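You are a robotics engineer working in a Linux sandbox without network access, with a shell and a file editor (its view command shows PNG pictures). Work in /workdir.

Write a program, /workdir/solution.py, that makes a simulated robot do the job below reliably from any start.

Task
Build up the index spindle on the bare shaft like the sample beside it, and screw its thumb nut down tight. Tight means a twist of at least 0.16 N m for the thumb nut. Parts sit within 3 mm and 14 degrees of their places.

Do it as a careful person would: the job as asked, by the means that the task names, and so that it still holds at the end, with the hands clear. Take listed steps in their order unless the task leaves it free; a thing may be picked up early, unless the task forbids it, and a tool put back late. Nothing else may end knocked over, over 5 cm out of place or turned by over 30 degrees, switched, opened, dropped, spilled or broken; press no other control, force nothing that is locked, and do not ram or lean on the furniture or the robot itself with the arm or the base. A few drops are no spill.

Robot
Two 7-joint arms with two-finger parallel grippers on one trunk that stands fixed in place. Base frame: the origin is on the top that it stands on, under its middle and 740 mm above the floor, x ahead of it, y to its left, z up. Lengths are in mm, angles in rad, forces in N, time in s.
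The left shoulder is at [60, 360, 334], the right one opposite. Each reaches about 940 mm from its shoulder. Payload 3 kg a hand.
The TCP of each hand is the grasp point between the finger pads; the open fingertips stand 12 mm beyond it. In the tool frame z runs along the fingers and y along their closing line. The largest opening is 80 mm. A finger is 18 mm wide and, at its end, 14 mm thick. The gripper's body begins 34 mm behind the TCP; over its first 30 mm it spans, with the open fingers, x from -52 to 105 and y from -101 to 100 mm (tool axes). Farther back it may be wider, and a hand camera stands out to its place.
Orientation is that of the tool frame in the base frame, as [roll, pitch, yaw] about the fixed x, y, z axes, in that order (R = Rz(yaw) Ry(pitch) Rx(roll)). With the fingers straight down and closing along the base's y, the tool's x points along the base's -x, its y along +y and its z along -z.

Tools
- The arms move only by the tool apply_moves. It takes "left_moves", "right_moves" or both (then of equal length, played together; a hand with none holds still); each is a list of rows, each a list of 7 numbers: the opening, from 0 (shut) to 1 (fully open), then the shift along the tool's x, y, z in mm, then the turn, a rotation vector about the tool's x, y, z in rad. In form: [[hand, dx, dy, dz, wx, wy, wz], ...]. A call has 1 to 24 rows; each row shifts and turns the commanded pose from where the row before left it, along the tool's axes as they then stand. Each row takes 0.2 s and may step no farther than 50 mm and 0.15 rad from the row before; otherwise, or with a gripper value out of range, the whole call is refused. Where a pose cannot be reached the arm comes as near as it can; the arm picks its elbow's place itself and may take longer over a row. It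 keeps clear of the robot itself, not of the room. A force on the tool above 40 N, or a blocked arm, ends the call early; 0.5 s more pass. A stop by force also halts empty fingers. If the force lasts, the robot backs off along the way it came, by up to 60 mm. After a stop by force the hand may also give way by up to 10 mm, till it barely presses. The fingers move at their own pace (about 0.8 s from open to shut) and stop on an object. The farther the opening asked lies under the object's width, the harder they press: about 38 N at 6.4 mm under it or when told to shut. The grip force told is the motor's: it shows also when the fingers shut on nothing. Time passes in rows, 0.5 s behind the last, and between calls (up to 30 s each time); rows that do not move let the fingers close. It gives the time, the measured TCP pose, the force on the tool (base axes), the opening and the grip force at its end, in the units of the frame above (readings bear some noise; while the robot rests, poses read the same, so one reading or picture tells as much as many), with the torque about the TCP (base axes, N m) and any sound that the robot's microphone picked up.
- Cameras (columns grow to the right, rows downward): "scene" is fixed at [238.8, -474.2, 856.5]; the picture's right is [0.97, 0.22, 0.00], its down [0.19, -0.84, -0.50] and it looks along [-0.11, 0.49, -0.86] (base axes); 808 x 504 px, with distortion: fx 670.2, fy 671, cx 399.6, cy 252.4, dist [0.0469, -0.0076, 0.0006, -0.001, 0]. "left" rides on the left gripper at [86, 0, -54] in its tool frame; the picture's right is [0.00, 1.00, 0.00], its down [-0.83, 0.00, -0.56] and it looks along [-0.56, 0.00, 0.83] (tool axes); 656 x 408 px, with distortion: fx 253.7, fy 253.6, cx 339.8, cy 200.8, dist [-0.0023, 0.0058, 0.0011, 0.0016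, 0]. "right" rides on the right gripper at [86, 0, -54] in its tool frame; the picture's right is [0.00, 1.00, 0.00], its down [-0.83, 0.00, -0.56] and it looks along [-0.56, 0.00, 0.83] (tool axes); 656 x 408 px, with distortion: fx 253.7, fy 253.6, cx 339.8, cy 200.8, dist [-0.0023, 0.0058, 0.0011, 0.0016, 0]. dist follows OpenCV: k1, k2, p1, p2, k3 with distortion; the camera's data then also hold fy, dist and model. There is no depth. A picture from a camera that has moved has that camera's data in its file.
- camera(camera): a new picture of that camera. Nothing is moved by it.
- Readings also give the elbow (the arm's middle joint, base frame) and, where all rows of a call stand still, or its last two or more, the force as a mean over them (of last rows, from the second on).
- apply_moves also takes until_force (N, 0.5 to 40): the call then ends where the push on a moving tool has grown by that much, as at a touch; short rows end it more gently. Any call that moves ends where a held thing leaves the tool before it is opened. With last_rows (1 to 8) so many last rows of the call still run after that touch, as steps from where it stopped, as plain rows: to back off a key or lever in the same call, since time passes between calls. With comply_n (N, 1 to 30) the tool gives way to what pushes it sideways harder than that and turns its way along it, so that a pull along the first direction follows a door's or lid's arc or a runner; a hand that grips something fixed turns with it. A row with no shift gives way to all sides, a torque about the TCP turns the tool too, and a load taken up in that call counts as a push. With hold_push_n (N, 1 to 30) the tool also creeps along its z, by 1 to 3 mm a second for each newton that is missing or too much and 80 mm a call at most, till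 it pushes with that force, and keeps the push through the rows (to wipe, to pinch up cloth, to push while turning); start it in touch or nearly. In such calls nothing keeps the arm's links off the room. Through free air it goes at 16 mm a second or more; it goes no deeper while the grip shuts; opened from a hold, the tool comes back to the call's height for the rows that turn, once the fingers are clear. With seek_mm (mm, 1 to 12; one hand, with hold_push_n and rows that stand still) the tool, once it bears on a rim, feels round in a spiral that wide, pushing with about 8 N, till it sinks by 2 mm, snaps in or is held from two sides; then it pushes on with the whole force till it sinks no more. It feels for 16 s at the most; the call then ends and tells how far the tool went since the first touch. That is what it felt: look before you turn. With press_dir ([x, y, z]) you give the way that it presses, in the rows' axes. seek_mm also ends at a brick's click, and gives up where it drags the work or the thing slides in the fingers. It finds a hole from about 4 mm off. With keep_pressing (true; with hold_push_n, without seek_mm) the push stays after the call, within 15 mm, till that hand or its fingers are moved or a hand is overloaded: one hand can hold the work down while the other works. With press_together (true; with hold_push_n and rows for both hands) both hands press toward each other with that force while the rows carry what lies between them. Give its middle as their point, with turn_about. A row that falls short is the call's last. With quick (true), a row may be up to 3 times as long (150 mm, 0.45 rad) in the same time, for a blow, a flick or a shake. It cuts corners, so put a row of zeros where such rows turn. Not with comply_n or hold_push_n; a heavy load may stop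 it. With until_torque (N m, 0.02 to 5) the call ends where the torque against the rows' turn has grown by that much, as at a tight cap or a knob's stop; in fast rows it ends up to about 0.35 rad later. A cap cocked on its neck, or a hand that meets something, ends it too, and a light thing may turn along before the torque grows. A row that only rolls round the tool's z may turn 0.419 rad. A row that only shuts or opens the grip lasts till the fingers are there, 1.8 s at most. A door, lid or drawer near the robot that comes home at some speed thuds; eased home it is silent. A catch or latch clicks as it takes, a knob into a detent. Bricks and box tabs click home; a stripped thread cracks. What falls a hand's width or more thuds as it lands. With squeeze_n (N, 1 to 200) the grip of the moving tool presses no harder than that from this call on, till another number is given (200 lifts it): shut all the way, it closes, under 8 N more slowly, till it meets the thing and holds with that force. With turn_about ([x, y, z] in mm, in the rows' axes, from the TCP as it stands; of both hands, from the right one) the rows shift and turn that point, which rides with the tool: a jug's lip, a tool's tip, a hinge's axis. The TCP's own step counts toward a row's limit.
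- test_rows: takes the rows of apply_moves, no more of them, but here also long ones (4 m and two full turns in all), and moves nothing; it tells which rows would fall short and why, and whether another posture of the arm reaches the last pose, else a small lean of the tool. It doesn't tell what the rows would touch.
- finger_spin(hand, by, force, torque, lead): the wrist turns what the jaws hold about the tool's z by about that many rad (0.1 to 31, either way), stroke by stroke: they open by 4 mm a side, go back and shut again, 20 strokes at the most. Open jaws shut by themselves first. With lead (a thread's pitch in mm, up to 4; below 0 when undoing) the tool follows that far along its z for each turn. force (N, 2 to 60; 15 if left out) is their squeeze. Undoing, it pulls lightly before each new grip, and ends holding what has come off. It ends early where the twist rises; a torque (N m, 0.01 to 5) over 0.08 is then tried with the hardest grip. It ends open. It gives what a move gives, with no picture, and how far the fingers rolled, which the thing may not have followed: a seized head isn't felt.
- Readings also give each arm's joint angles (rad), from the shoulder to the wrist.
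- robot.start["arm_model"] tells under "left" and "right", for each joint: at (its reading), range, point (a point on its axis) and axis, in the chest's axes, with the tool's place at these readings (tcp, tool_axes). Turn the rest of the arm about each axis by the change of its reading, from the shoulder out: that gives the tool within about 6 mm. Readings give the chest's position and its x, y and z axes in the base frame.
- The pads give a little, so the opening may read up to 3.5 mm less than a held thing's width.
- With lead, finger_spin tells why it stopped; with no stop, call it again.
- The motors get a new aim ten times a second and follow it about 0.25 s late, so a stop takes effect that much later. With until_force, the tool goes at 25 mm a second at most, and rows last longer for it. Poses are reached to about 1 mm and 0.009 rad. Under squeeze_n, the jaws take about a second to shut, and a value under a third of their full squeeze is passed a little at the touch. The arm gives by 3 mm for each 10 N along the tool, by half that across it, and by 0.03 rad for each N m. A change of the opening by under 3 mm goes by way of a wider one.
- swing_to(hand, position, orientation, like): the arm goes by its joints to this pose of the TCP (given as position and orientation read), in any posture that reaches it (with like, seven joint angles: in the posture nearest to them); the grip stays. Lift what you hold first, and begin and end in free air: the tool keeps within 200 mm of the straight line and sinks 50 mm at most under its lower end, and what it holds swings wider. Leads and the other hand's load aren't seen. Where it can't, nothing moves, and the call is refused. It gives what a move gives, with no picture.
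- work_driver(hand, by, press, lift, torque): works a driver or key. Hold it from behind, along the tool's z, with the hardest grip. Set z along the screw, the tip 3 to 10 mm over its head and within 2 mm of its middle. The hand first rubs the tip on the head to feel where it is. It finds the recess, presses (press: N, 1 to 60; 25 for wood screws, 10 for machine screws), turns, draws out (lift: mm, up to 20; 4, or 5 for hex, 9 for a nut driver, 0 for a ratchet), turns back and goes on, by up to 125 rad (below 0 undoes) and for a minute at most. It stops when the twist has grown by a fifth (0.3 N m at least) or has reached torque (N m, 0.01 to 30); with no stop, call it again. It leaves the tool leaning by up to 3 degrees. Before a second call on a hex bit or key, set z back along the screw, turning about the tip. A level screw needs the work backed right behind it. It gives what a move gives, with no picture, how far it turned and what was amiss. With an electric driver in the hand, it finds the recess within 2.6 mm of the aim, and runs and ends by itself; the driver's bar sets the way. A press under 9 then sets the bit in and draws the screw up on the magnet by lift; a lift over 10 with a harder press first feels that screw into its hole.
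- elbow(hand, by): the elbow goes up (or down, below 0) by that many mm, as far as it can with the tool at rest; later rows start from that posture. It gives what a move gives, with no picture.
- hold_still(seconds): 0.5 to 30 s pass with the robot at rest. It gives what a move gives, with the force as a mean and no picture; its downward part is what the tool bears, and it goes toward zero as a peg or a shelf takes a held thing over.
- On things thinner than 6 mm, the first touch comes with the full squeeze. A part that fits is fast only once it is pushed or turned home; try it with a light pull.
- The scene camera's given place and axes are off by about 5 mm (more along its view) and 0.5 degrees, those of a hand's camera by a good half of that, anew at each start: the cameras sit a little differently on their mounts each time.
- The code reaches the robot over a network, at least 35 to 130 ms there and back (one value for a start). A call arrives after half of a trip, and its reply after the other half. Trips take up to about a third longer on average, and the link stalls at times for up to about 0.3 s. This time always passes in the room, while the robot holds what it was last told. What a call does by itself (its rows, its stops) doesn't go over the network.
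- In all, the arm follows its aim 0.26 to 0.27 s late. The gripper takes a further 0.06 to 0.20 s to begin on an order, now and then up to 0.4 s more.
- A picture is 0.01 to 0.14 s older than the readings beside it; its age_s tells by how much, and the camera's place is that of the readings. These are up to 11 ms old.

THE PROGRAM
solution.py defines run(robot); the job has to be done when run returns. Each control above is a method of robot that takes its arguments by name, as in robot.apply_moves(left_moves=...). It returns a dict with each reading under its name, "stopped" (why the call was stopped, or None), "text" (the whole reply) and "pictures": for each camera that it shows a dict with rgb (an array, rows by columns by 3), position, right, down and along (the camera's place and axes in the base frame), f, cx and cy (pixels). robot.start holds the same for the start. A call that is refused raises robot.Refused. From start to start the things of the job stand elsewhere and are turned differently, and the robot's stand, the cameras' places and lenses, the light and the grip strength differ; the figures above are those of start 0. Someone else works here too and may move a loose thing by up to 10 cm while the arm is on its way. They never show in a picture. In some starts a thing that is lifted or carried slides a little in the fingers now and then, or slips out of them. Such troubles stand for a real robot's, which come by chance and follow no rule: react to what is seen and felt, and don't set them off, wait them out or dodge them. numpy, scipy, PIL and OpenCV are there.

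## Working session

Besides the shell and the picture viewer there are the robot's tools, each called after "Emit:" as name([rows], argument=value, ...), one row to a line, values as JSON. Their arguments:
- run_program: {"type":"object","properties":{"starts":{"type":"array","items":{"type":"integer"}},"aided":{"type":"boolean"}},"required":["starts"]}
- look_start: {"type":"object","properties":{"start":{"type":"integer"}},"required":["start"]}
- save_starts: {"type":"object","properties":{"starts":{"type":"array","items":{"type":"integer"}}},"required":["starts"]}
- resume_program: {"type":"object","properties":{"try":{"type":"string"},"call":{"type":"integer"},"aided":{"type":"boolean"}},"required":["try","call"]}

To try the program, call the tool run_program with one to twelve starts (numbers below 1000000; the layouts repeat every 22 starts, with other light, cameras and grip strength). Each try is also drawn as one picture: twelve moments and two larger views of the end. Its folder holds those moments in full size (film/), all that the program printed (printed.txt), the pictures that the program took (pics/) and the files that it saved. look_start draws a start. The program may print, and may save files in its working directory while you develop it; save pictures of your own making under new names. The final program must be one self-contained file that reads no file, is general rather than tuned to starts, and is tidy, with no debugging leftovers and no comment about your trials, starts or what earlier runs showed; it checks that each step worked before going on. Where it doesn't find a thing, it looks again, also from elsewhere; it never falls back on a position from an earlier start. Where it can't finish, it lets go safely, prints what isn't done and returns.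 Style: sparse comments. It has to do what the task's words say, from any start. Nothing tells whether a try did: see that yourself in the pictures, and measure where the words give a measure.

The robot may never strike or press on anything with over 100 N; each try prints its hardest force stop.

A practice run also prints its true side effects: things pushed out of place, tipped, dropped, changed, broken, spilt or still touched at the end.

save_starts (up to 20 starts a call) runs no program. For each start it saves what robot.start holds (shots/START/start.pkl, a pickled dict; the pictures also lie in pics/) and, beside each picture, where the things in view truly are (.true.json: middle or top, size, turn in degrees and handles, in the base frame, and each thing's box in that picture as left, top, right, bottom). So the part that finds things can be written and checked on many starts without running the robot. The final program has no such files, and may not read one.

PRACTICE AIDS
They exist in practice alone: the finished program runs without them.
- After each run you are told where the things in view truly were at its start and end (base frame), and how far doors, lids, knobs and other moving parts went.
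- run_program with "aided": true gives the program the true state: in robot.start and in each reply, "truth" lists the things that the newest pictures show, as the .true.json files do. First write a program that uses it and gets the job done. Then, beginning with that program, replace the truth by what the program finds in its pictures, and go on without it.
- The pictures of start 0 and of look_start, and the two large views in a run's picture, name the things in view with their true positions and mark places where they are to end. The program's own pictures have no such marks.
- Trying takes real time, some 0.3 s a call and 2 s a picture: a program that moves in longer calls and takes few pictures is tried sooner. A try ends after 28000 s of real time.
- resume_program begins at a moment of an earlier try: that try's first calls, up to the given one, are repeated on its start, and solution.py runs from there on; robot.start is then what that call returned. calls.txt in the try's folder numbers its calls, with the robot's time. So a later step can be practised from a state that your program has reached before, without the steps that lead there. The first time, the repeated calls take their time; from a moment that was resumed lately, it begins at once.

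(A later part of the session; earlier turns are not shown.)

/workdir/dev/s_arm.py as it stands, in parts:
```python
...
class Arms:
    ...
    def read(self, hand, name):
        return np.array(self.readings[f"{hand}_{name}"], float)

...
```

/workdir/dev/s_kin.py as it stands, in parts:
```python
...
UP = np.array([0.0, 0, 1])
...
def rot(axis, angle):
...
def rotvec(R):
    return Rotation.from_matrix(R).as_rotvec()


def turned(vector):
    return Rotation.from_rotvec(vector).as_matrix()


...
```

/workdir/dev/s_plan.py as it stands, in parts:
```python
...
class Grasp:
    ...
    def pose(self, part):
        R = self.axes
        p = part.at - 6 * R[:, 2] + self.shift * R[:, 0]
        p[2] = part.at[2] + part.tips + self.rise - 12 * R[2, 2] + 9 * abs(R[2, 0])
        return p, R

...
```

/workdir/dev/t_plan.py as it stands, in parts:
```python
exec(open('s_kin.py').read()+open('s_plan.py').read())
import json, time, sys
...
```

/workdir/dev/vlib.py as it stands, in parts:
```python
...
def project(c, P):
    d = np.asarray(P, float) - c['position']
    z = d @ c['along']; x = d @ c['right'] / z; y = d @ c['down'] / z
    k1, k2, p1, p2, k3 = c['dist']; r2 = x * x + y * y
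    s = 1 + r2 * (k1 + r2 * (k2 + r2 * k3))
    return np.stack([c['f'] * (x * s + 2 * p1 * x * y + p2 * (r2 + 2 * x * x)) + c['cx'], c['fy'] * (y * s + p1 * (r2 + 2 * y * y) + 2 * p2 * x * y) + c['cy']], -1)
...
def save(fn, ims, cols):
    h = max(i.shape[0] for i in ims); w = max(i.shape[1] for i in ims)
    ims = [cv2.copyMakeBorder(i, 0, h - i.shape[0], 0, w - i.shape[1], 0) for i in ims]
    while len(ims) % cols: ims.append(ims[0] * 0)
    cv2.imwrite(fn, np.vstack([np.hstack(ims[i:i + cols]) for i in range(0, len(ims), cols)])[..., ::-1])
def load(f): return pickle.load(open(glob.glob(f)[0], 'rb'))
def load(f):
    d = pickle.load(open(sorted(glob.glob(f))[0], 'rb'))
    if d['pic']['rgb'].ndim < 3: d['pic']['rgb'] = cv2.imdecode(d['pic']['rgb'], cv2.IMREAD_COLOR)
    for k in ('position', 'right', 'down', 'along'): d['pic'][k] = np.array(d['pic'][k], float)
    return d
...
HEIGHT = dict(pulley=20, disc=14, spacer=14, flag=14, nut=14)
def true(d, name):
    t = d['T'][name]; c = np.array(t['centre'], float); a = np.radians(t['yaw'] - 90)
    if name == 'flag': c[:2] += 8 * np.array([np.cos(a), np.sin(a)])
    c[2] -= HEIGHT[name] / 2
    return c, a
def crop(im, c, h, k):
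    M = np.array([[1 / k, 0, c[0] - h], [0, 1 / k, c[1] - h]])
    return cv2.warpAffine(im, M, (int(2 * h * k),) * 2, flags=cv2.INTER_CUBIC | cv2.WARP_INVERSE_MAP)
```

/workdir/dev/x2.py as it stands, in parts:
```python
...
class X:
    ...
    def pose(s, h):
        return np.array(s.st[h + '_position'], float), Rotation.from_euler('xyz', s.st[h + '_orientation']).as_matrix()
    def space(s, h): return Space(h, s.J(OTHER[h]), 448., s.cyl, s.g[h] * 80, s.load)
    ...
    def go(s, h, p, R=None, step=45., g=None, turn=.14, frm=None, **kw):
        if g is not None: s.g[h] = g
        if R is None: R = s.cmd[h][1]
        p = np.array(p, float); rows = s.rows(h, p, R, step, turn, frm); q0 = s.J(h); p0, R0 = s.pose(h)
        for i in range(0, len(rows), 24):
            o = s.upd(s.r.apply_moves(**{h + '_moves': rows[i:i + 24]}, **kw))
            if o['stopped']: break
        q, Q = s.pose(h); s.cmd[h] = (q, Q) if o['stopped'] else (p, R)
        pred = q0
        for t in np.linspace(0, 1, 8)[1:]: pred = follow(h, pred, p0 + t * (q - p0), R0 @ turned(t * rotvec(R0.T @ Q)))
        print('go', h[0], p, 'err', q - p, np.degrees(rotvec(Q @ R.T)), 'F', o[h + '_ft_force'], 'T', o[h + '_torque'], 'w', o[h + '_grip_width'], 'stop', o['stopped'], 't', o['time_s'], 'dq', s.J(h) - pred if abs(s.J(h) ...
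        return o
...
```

View /tmp/a.png

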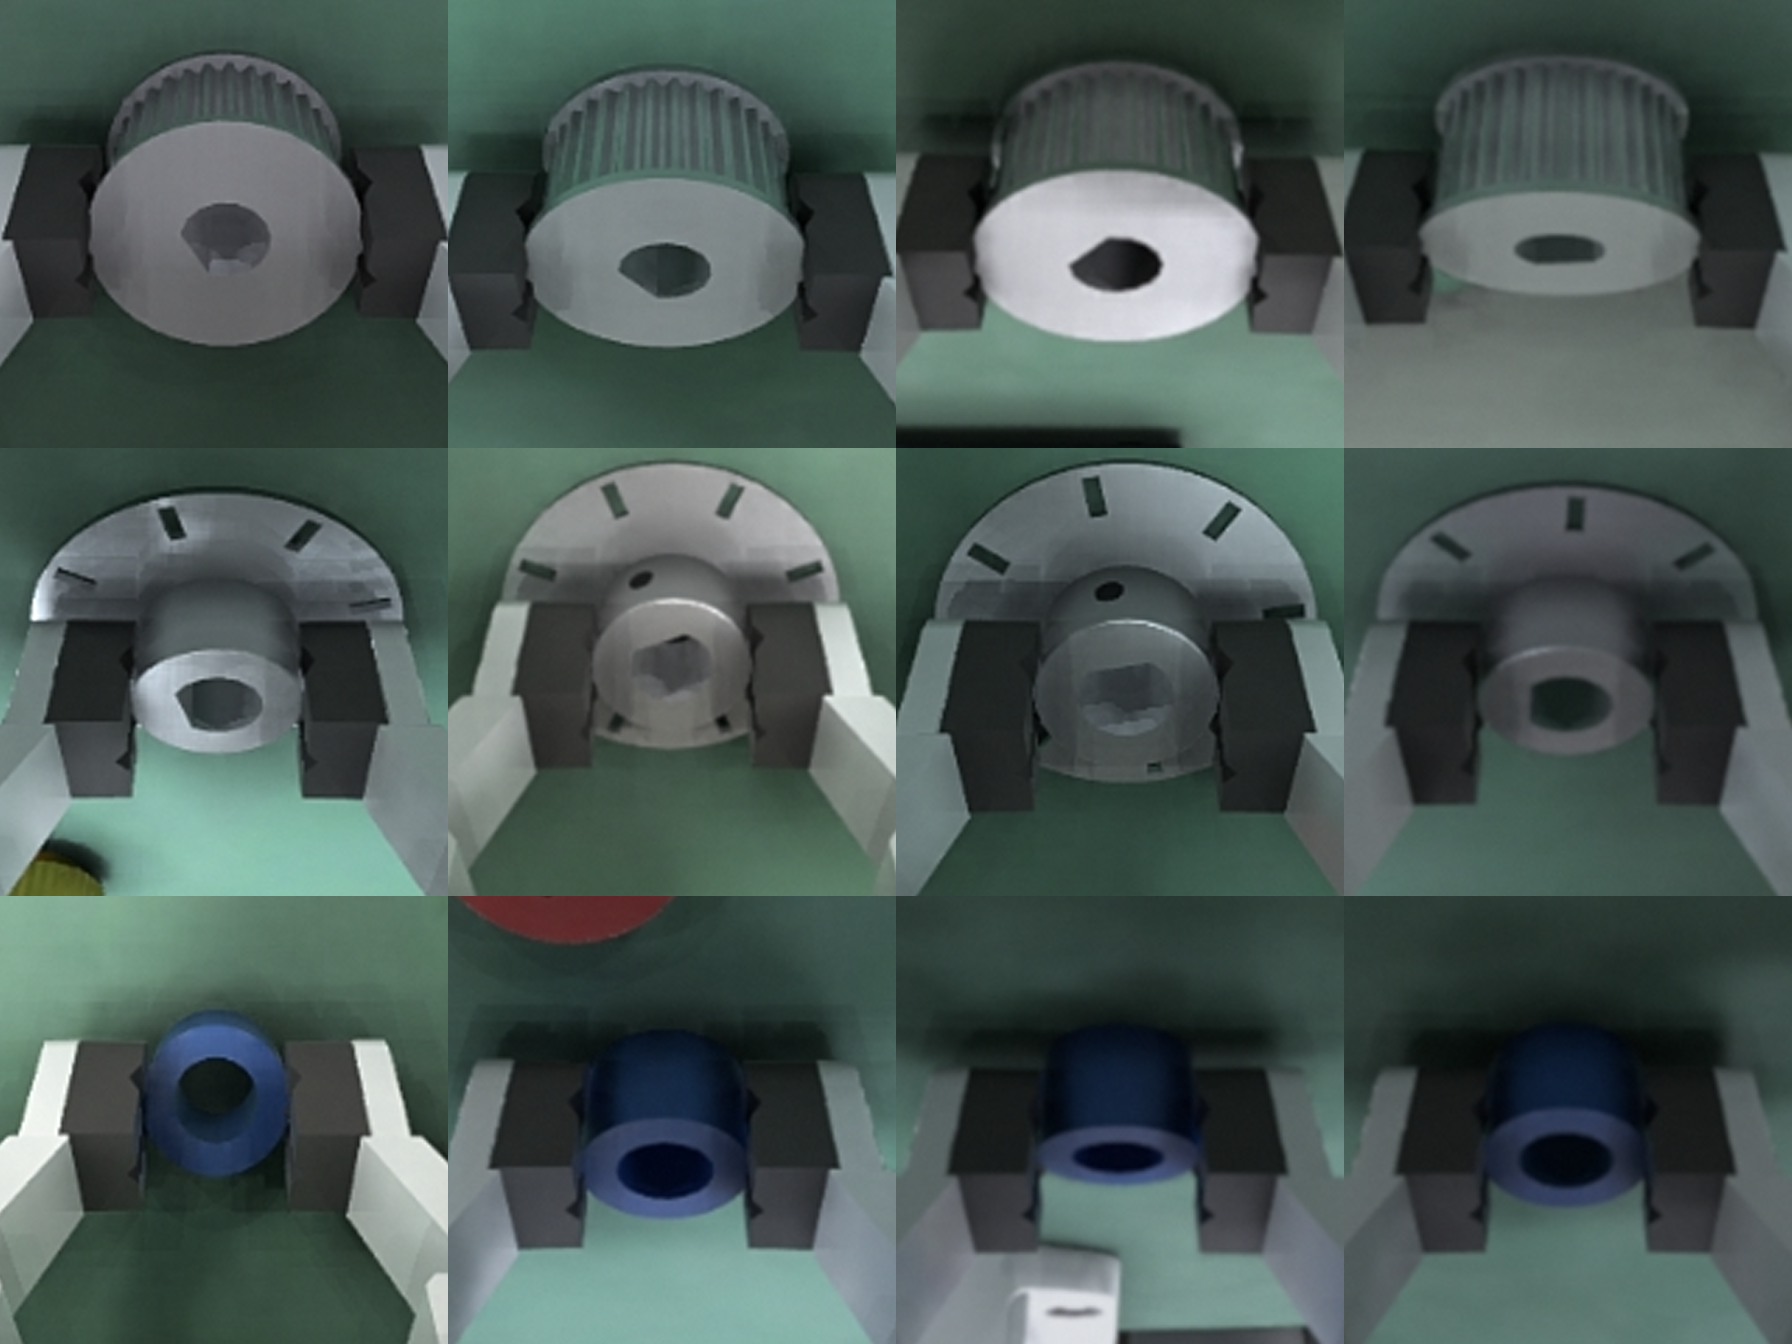

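View /tmp/b.png

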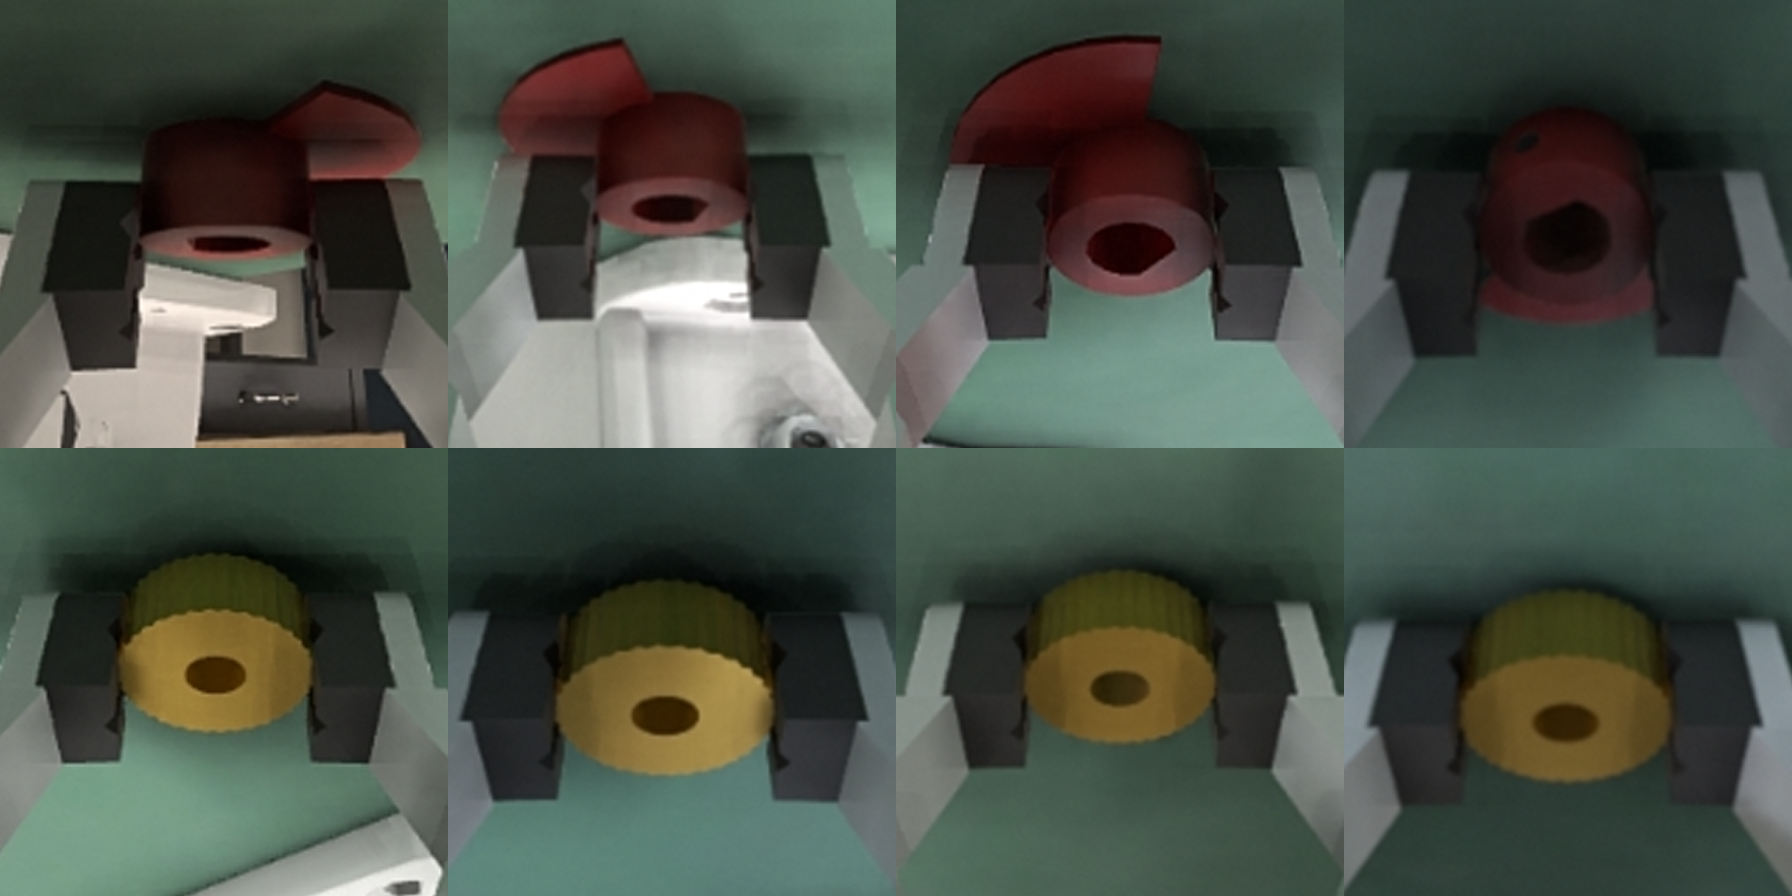

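```bash
cd /workdir/dev; cat > s_see.py <<'E'


# ---------------------------------------------------------------- pictures

FINGER_OUTLINE = ([(0, 12.5), (15, 12.5), (15, -6), (0, -6)], [(15, 12.5), (4, -6), (11, -27), (28, -27)],
                  [(0, -26), (28, -26), (28, -40), (0, -40)])


class View:
    """A picture without distortion; `mount` corrects the place and the axes of its camera."""

    def __init__(self, picture, mount, tool=None, opening=0.0):
        self.K = np.array([[picture["f"], 0, picture["cx"]], [0, picture["fy"], picture["cy"]], [0, 0, 1]], float)
        self.rgb = cv2.undistort(picture["rgb"], self.K, np.array(picture["dist"], float)).astype(np.float32)
        self.given = np.array(picture["position"], float), np.stack([picture[k] for k in ("right", "down", "along")], 1)
        self.mount, self.tool, self.edge_maps = mount, tool, {}
        self.free = np.pad(np.ones(np.subtract(self.rgb.shape[:2], 8), np.uint8), 4)
        if tool:
            pieces = [[(x, side * (opening / 2 + y), z) for x in (-10, 10) for y, z in outline]
                      for side in (-1, 1) for outline in FINGER_OUTLINE]
            for corners in pieces + [list(product((-18, 18), (-100, 100), (-33, -60)))]:
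                self.cover(self.free, tool[0] + corners @ tool[1].T)
            self.free = cv2.erode(self.free, np.ones((5, 5)))

    def camera(self):
        p, R = self.given
        return p + R @ self.mount[:3], R @ turned(self.mount[3:])

    def pixels(self, points):
        p, R = self.camera()
        seen = (points - p) @ (self.K @ R.T).T
        return seen[..., :2] / np.maximum(seen[..., 2:], 1)

    def at_level(self, pixels, z):
        """Where the lines of sight through the pixels come down to the height z."""
        p, R = self.camera()
        rays = np.concatenate([pixels, np.ones_like(pixels[..., :1])], -1) @ (R @ np.linalg.inv(self.K)).T
        return p + rays * ((z - p[2]) / np.minimum(rays[..., 2], -1e-3))[..., None]

    def cover(self, image, points):
        """Blacks out what the convex hull of the points hides."""
        corners = np.clip(self.pixels(points), -1e4, 1e4).round().astype(np.int32)
        cv2.fillConvexPoly(image, cv2.convexHull(corners), 0)

    def edges(self, blur):
        """The direction (as a doubled angle) and the clearness of the edges, and whether the sight is free."""
        if blur not in self.edge_maps:
            grey = self.rgb.mean(2, keepdims=True)
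            smooth = cv2.GaussianBlur(grey + 2 * (self.rgb - grey), (0, 0), 0.6)
            gx, gy = (cv2.Scharr(smooth, -1, dx, 1 - dx) for dx in (1, 0))
            power = (gx * gx + gy * gy).sum(2)
            level = cv2.GaussianBlur(power, (0, 0), 2.5) + 12 * np.median(power)
            field = np.dstack([(gx * gx - gy * gy).sum(2), 2 * (gx * gy).sum(2)]) * (self.free / level / 2)[..., None]
            field = cv2.GaussianBlur(field, (0, 0), blur) * np.hypot(1, blur) if blur else field
            self.edge_maps[blur] = np.dstack([field, self.free]).astype(np.float32)
        return self.edge_maps[blur]


def sample(image, pixels):
    pixels = np.clip(pixels, -9, 9999).astype(np.float32)
    return cv2.remap(image, pixels, None, cv2.INTER_LINEAR)


# ---------------------------------------------------------------- shapes

def ring(radius, z, angles):
    return np.stack([radius * np.cos(angles), radius * np.sin(angles), z + 0 * angles], -1)


class Shape:
    """The edges of a part: a body with a bore, on a thin plate if it has one. The bore's flat faces along x."""

    def __init__(self, radius, height, bore, flat=None, plate=None, slots=None):
        self.pieces, self.solids = [], [(radius, 0, height, np.pi)] + ([plate] if plate else [])
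        for r, low, high, spread in self.solids:
            angles = np.pi + np.linspace(-spread, spread, int(spread * (8 + r / 5)) + 1)
            out = ring(1, 0, (angles[1:] + angles[:-1]) / 2)
            self.add(ring(r, high, angles), UP, out)
            self.add(ring(r, low, angles), -UP, out)
            if spread < np.pi:
                for side, (z, face) in product((-1, 1), ((high, UP), (low, -UP))):
                    angle = np.pi + side * spread
                    self.add(ring(np.linspace(radius, r, 6), z, np.full(6, angle)), face, side * ring(1, 0, angle + np.pi / 2))
            elif r == radius:
                for angle, a, b in zip(angles, np.roll(out, 1, 0), out):
                    self.add(ring(r, np.linspace(low + 2, high - 2, 3), np.full(3, angle)), a, b, smooth=True)
        for z, face in ((height, UP), (0, -UP)):
            hole = ring(bore, z, np.linspace(0, 2 * np.pi, 25))
            hole[:, 0] = np.minimum(hole[:, 0], flat or bore)
            self.add(hole, face, face)
            for angle, side in product(np.arange(8) * np.pi / 4 if slots else (), (-1, 1)):
                line = np.linspace([slots[0], side * slots[2], min(z, plate[2])], [slots[1], side * slots[2], min(z, plate[2])], 3)
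                self.add(line @ rot(2, angle).T, face, face)
        self.points, self.steps, self.first, self.second, self.smooth = map(np.concatenate, zip(*self.pieces))
        self.middle = np.array([0, 0, height / 2])

    def add(self, line, first, second, smooth=False):
        """An edge between faces with these normals; a smooth one shows only as an outline."""
        steps = np.diff(line, axis=0)
        self.pieces.append((line[1:] - steps / 2, steps, first + 0 * steps, second + 0 * steps, np.full(len(steps), smooth)))

    def visible(self, eye):
        sight = eye[:, None] - self.points
        first, second = ((sight * normal).sum(-1) > 0 for normal in (self.first, self.second))
        shown = np.where(self.smooth, first ^ second, first | second)
        x, y, z = np.moveaxis(sight, -1, 0)
        px, py, pz = self.points.T
        nearest = -(px * x + py * y) / (x * x + y * y + 1e-6)
        for r, low, high, spread in self.solids * (len(self.solids) > 1):
            a, b = (low - 0.1 - pz) / (z + 1e-6), (high - 0.1 - pz) / (z + 1e-6)
            enter, leave = np.maximum(np.minimum(a, b), 0), np.maximum(a, b)
            t = np.clip(nearest, enter, leave)
            distance = np.hypot(px + t * x, py + t * y)
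            shown &= (leave < 0.004) | (distance > r - 0.3) | (-px - t * x < np.cos(spread) * distance)
        return shown

    def evidence(self, view, at, R, blur=0):
        """For many poses: the length of the edges in sight (mm), and how much of it the picture bears out."""
        eye, axes = view.camera()
        to_picture = (view.K @ axes.T @ R).transpose(0, 2, 1)
        seen = self.points @ to_picture + ((at - eye) @ axes @ view.K.T)[:, None]
        pixels, steps = seen[..., :2] / np.maximum(seen[..., 2:], 1), self.steps @ to_picture
        dx, dy = np.moveaxis(steps[..., :2] - pixels * steps[..., 2:], -1, 0) / view.K[0, 0]
        length = np.hypot(dx, dy) + 1e-6
        c, s, free = np.moveaxis(sample(view.edges(blur), pixels), -1, 0)
        shown = self.visible(np.einsum("ni,nij->nj", eye - at, R)) * free
        match = np.clip(((dy * dy - dx * dx) * c - 2 * dx * dy * s) / length ** 2, -0.2, 1.5)
        return (length * shown).sum(1), (length * shown * match).sum(1)

    def score(self, views, at, R, blur=0):
        return sum(found - 0.25 * length for length, found in (self.evidence(view, at, R, blur) for view in views))

    def clearness(self, views, pose):
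        length, found = np.sum([self.evidence(view, pose[0][None], pose[1][None]) for view in views], 0)[:, 0]
        return found / (length + 20)

    def refine(self, views, pose, spread, rng, blurs=(2, 2, 1, 1, 1, 0, 0, 0, 0, 0), count=200):
        """The best pose near the given one; `spread` has a row of shift and turn for each freedom."""
        mean, cloud = np.zeros(len(spread)), np.eye(len(spread))
        for blur in blurs:
            draws = mean + rng.normal(size=(count, len(mean))) @ np.linalg.cholesky(cloud).T
            best = draws[np.argsort(-self.score(views, *self.moved(pose, draws @ spread), blur))[:count // 10]]
            cloud = 0.25 * cloud + 0.75 * (best - mean).T @ (best - mean) / len(best)
            mean = best.mean(0)
        return self.moved(pose, mean @ spread)

    def moved(self, pose, by):
        R = turned(by[..., 3:]) @ pose[1]
        return pose[0] + by[..., :3] + (pose[1] - R) @ self.middle, R
E
cat > vt.py <<'E'
import sys, time
from vlib import *
exec(open('s_kin.py').read()); exec(open('s_see.py').read())
CAL = {}
def view(f, d=None):
    d = d or load(f); run = f.rsplit('/', 1)[0]; h = d['cam']
    if run not in CAL: CAL[run] = pickle.load(open(run + '/cal.pk', 'rb'))
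    st = d['st']
    if h == 'scene': return View(d['pic'], np.zeros(6)), d
    tool = np.array(st[h + '_position'], float), Rotation.from_euler('xyz', st[h + '_orientation']).as_matrix()
    return View(d['pic'], CAL[run].get(h, np.zeros(6)), tool, st[h + '_grip_width']), d
def overlay(v, shape, pose, size=300, half=None, text=''):
    at, R = pose; P = shape.points @ R.T + at; px = v.pixels(P); c = (px.max(0) + px.min(0)) / 2; h = half or .7 * np.ptp(px, axis=0).max(); k = size / 2 / h
    im = crop(np.clip(v.rgb * (.6 + .4 * v.free[..., None]) * 1.3, 0, 255).astype(np.uint8), c, h, k)[:size, :size].copy()
    vis = shape.visible(((v.camera()[0] - at) @ R)[None])[0]
    for p in px[vis]: cv2.circle(im, tuple(np.round((p - c + h) * k * 16).astype(int).tolist()), 14, (255, 0, 255), -1, cv2.LINE_AA, 4)
    cv2.putText(im, text, (3, 14), 0, .45, (255, 255, 0), 1)
    return im
GEO = dict(pulley=dict(radius=18.5, height=20, bore=6.4, flat=4.9), disc=dict(radius=12, height=14, bore=6.4, flat=4.9, plate=(27.5, 0, 1.5, np.pi), slots=(19.5, 25, 1.1)),
           spacer=dict(radius=11, height=14, bore=6.4), flag=dict(radius=12, height=14, bore=6.4, flat=4.9, plate=(28, 0, 1.5, .8)), nut=dict(radius=13.8, height=14, bore=4.25))
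E
cat > v1.py <<'E'
from vt import *
rng = np.random.default_rng(0); ims = []
for name in HEIGHT:
    sh = Shape(**GEO[name]); n = 0
    for f in sorted(glob.glob(f'../runs/018*/p*{name}_hover.pkl'))[::2]:
        v, d = view(f); at, a = true(d, name); at[2] = 0
        if d['T'][name]['tilt'] or np.linalg.norm(v.tool[0] - at) > 90 or n >= 6: continue
        t = time.time(); pose = sh.refine([v], (at, rot(2, a)), np.diag([1.5, 1.5, 0, 0, 0, .1])[[0, 1, 5]], rng); n += 1
        da = np.degrees(rotvec(pose[1] @ rot(2, -a))[2])
        print(name, len(sh.points), pose[0] - at, '%.1f' % da, '%.2f' % sh.clearness([v], pose), '%.2fs' % (time.time() - t))
        ims.append(overlay(v, sh, pose))
    while len(ims) % 6: ims.append(ims[0] * 0)
save('/tmp/a.png', ims, 6)
v, d = view(glob.glob('../runs/018_start3/p016*')[0]); w, d = view(glob.glob('../runs/018_start3/p007*')[0])
save('/tmp/b.png', [(x.rgb * (.5 + .5 * x.free[..., None])).astype(np.uint8) for x in (v, w)] + [np.dstack([np.clip(np.hypot(*x.edges(0)[..., :2].transpose(2, 0, 1)) * 200, 0, 255)] * 3).astype(np.uint8) for x in (v, w)], 2)
E
python3 v1.py
```

```text
pulley 192 [-17.53   6.67   0.  ] 3.5 0.73 0.40s
pulley 192 [-1.05 -0.45  0.  ] 1.4 0.65 0.38s
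pulley 192 [-0.25 -1.22  0.  ] -0.4 0.66 0.28s
pulley 192 [ 0.43 -0.09  0.  ] 3.2 0.69 0.26s
pulley 192 [0.06 0.02 0.  ] 1.2 0.78 0.26s
disc 324 [-0.18 -0.44 -0.  ] -0.4 0.93 0.36s
disc 324 [-0.7 -0.1  0. ] 0.0 1.15 0.33s
disc 324 [ 0.23 -0.76  0.  ] 0.2 0.90 0.43s
disc 324 [ 0.54 -0.6  -0.  ] -0.5 1.09 0.42s
disc 324 [ 0.63 -0.92  0.  ] 0.1 0.85 0.43s
disc 324 [-0.42  1.21  0.  ] -0.4 0.93 0.43s
spacer 176 [ 0.85 -0.84  0.  ] 0.2 1.01 0.30s
spacer 176 [-0.99 -1.21  0.  ] 2.4 0.80 0.30s
spacer 176 [-1.05 -0.94  0.  ] 3.0 0.81 0.28s
spacer 176 [ 0.34 -0.2   0.  ] 2.1 0.86 0.24s
spacer 176 [ 0.2   0.29 -0.  ] 3.7 0.85 0.26s
spacer 176 [-0.31 -0.35  0.  ] -4.1 0.97 0.29s
flag 216 [ 0.29 -0.9   0.  ] 12.8 0.79 0.34s
flag 216 [ 0.73 -0.3   0.  ] 13.4 0.80 0.33s
flag 216 [0.5  0.05 0.  ] 13.7 0.71 0.36s
flag 216 [-0.67 -0.12  0.  ] -13.3 0.87 0.39s
nut 180 [1.71 0.24 0.  ] -1.1 0.79 0.34s
nut 180 [0.01 0.14 0.  ] -0.3 0.87 0.28s
```

View /tmp/a.png

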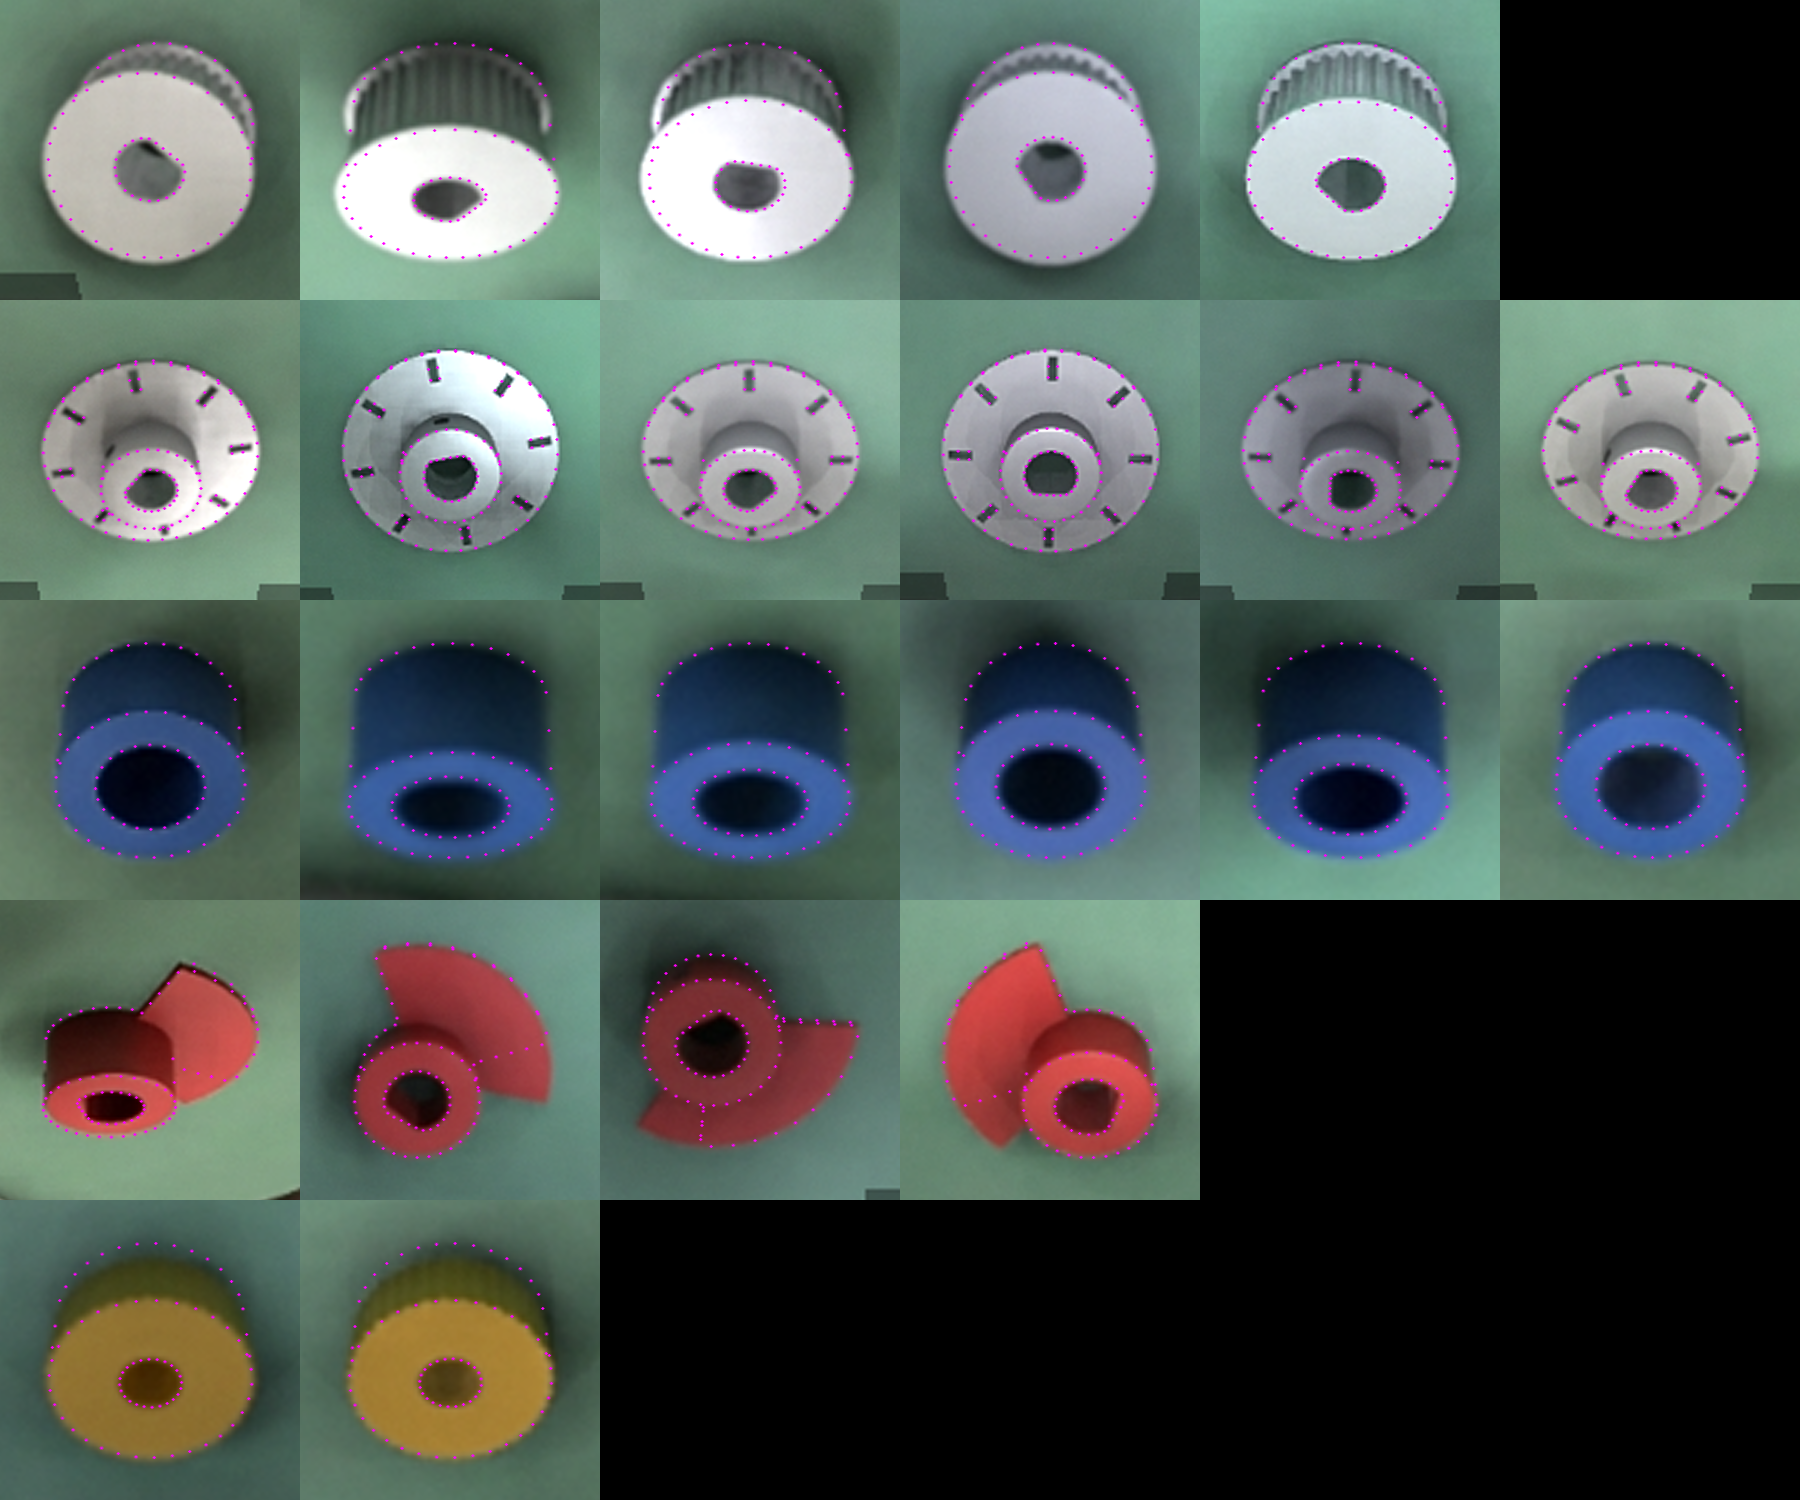

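View /tmp/b.png

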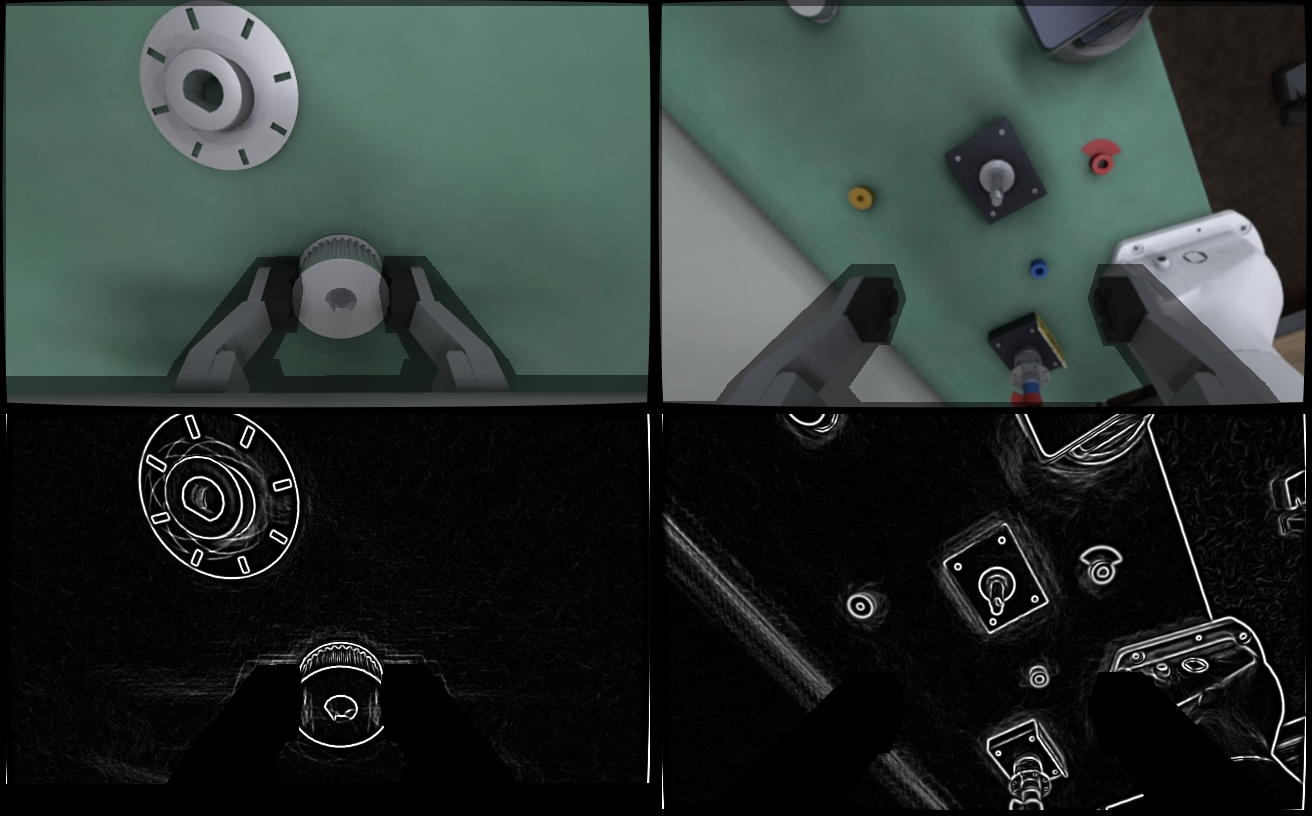

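```bash
cd /workdir/dev; python3 - <<'E'
import re
s=open('s_see.py').read()
s=s.replace('''        self.rgb = cv2.undistort(picture["rgb"], self.K, np.array(picture["dist"], float)).astype(np.float32)
''','''        size = picture["rgb"].shape[1::-1]
        source = cv2.initUndistortRectifyMap(self.K, np.array(picture["dist"], float), None, self.K, size, cv2.CV_32FC2)[0]
        self.rgb = cv2.remap(picture["rgb"].astype(np.float32), source, None, cv2.INTER_CUBIC, borderMode=cv2.BORDER_REPLICATE)
''')
s=s.replace('''        self.free = np.pad(np.ones(np.subtract(self.rgb.shape[:2], 8), np.uint8), 4)
''','''        self.free = ((source > 1) & (source < np.subtract(size, 2))).all(2).astype(np.uint8)
''')
a=s.index('class Shape:'); b=s.index('    def add(')
s=s[:a]+'''class Shape:
    """The edges of a part made of round solids (radius, bottom, top, half angle); the bore's flat faces along x."""

    def __init__(self, solids, bore, flat=None, slots=None):
        self.pieces, self.solids, self.height = [], solids, max(solid[2] for solid in solids)
        for r, low, high, spread in solids:
            angles = np.pi + np.linspace(-spread, spread, int(spread * (6 + r / 5)) + 1)
            out = ring(1, 0, (angles[1:] + angles[:-1]) / 2)
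            for z, face in ((high, UP), (low, -UP)):
                if not any(wider > r and a <= z <= b and whole == np.pi for wider, a, b, whole in solids):
                    self.add(ring(r, z, angles), face, out)
                for side in (-1, 1) * (spread < np.pi):
                    angle = np.pi + side * spread
                    self.add(ring(np.linspace(solids[0][0], r, 6), z, np.full(6, angle)), face, side * ring(1, 0, angle + np.pi / 2))
            for angle, a, b in zip(angles, np.roll(out, 1, 0), out) if high - low > 5 else ():
                self.add(ring(r, np.linspace(low + 1, high - 1, 3), np.full(3, angle)), a, b, smooth=True)
        for z, face in ((self.height, UP), (0, -UP)):
            hole = ring(bore, z, np.linspace(0, 2 * np.pi, 25 if flat else 15))
            hole[:, 0] = np.minimum(hole[:, 0], flat or bore)
            self.add(hole, face, face)
            for angle, side in product(np.arange(8) * np.pi / 4 if slots else (), (-1, 1)):
                self.add(np.array([[x, side * slots[2], min(z, solids[1][2])] for x in slots[:2]]) @ rot(2, angle).T, face, face)
        self.points, self.steps, self.first, self.second, self.smooth = map(np.concatenate, zip(*self.pieces))
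        self.middle = self.height / 2 * UP

'''+s[b:]
open('s_see.py','w').write(s)
s=open('vt.py').read()
s=s[:s.index('GEO =')]+'''pi = np.pi
MAKE = dict(pulley=lambda g: Shape([(g[0], 0, g[1], pi)], g[2], g[3]), 
   disc=lambda g: Shape([(g[0], 0, g[1], pi), (g[4], g[9], g[5], pi)], g[2], g[3], g[6:9]), spacer=lambda g: Shape([(g[0], 0, g[1], pi)], g[2]),
   flag=lambda g: Shape([(g[0], 0, g[1], pi), (g[4], g[7], g[5], g[6] / 28)], g[2], g[3]), nut=lambda g: Shape([(g[0], g[3], g[1], pi), (8, 0, g[3], pi)], g[2]))
G0 = dict(pulley=[19.5, 20, 6.4, 4.9], disc=[12, 14, 6.4, 4.9, 27.5, 1.5, 19.5, 25, 1.1, 0], spacer=[11, 14, 6.4], flag=[12, 14, 6.4, 4.9, 28, 1.5, 29.3, 0], nut=[13.8, 14, 4.25, 4])
'''
open('vt.py','w').write(s)
E
cat > v2.py <<'E'
from vt import *
rng = np.random.default_rng(0)
for name in sys.argv[1:]:
    g = np.array(G0[name], float); data = []
    for f in sorted(glob.glob(f'../runs/01[38]*/p*{name}_hover.pkl') + glob.glob(f'../runs/01[38]*/p*{name}_shut.pkl')):
        v, d = view(f); at, a = true(d, name); at[2] = 0
        if d['T'][name]['tilt'] or np.linalg.norm(v.tool[0] - at) > 90: continue
        data.append([v, (at, rot(2, a))])
    for it in range(3):
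        sh = MAKE[name](g)
        for e in data: e[1] = sh.refine([e[0]], e[1], np.diag([1, 1, 0, 0, 0, .05])[[0, 1, 5]] / (1 + 2 * it), rng, count=100)
        for k in range(len(g)):
            ds = np.arange(-1.2, 1.21, .1) / (1 + it); sc = []
            for x in ds:
                h = g.copy(); h[k] += x; s2 = MAKE[name](h); sc.append(np.mean([s2.clearness([v], p) for v, p in data]))
            g[k] += ds[np.argmax(ndimage.gaussian_filter1d(sc, 1))]
        print(name, len(data), g, '%.3f' % max(sc))
E
(python3 v2.py pulley disc & python3 v2.py spacer flag nut; wait)
```

```text
spacer 21 [11.1 14.1  6.3] 0.863
spacer 21 [11.1  14.1   6.25] 0.870
spacer 21 [11.13 14.1   6.25] 0.870
pulley 25 [19.2 19.9  6.2  4.8] 1.026
pulley 25 [19.2  19.85  6.2   4.8 ] 1.071
pulley 25 [19.2  19.78  6.23  4.8 ] 1.078Traceback (most recent call last):
  File "/workdir/dev/v2.py", line 10, in <module>
    sh = MAKE[name](g)
  File "/workdir/dev/vt.py", line 22, in <lambda>
    flag=lambda g: Shape([(g[0], 0, g[1], pi), (g[4], g[7], g[5], g[6] / 28)], g[2], g[3]), nut=lambda g: Shape([(g[0], g[3], g[1], pi), (8, 0, g[3], pi)], g[2]))
                   ~~~~~^^^^^^^^^^^^^^^^^^^^^^^^^^^^^^^^^^^^^^^^^^^^^^^^^^^^^^^^^^^^^^^^^^
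  File "<string>", line 83, in __init__
TypeError: can't multiply sequence by non-int of type 'numpy.bool'
Traceback (most recent call last):
  File "/workdir/dev/v2.py", line 10, in <module>
    sh = MAKE[name](g)
  File "/workdir/dev/vt.py", line 21, in <lambda>
    disc=lambda g: Shape([(g[0], 0, g[1], pi), (g[4], g[9], g[5], pi)], g[2], g[3], g[6:9]), spacer=lambda g: Shape([(g[0], 0, g[1], pi)], g[2]),
                   ~~~~~^^^^^^^^^^^^^^^^^^^^^^^^^^^^^^^^^^^^^^^^^^^^^^^^^^^^^^^^^^^^^^^^^^^
  File "<string>", line 92, in __init__
ValueError: The truth value of an array with more than one element is ambiguous. Use a.any() or a.all()
```

```bash
cd /workdir/dev; sed -i 's/for side in (-1, 1) \* (spread < np.pi):/for side in (-1, 1) if spread < np.pi else ():/' s_see.py; sed -i 's/g\[6:9\])/tuple(g[6:9]))/' vt.py; (python3 v2.py disc & python3 v2.py flag nut; wait)
```

```text
flag 15 [11.9 13.8  6.1  4.6 27.7  1.4 29.3  1.2] 0.856
flag 15 [11.95 13.75  6.1   4.75 27.75  1.4  29.35  1.35] 0.878
flag 15 [11.98 13.72  6.1   4.78 27.78  1.43 29.38  1.38] 0.881
nut 8 [13.9  14.1   4.35  4.  ] 0.976
nut 8 [13.95 14.1   4.4   4.1 ] 0.982
nut 8 [13.95 14.1   4.4   4.07] 0.984
disc 24 [11.9 13.6  6.2  4.8 27.5  1.6 18.3 25.6  1.2  1.2] 1.057
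disc 24 [12.   13.6   6.15  4.75 27.6   1.65 17.7  25.4   1.15  1.55] 1.122
disc 24 [12.   13.6   6.15  4.75 27.63  1.65 17.67 25.4   1.15  1.65] 1.131
```

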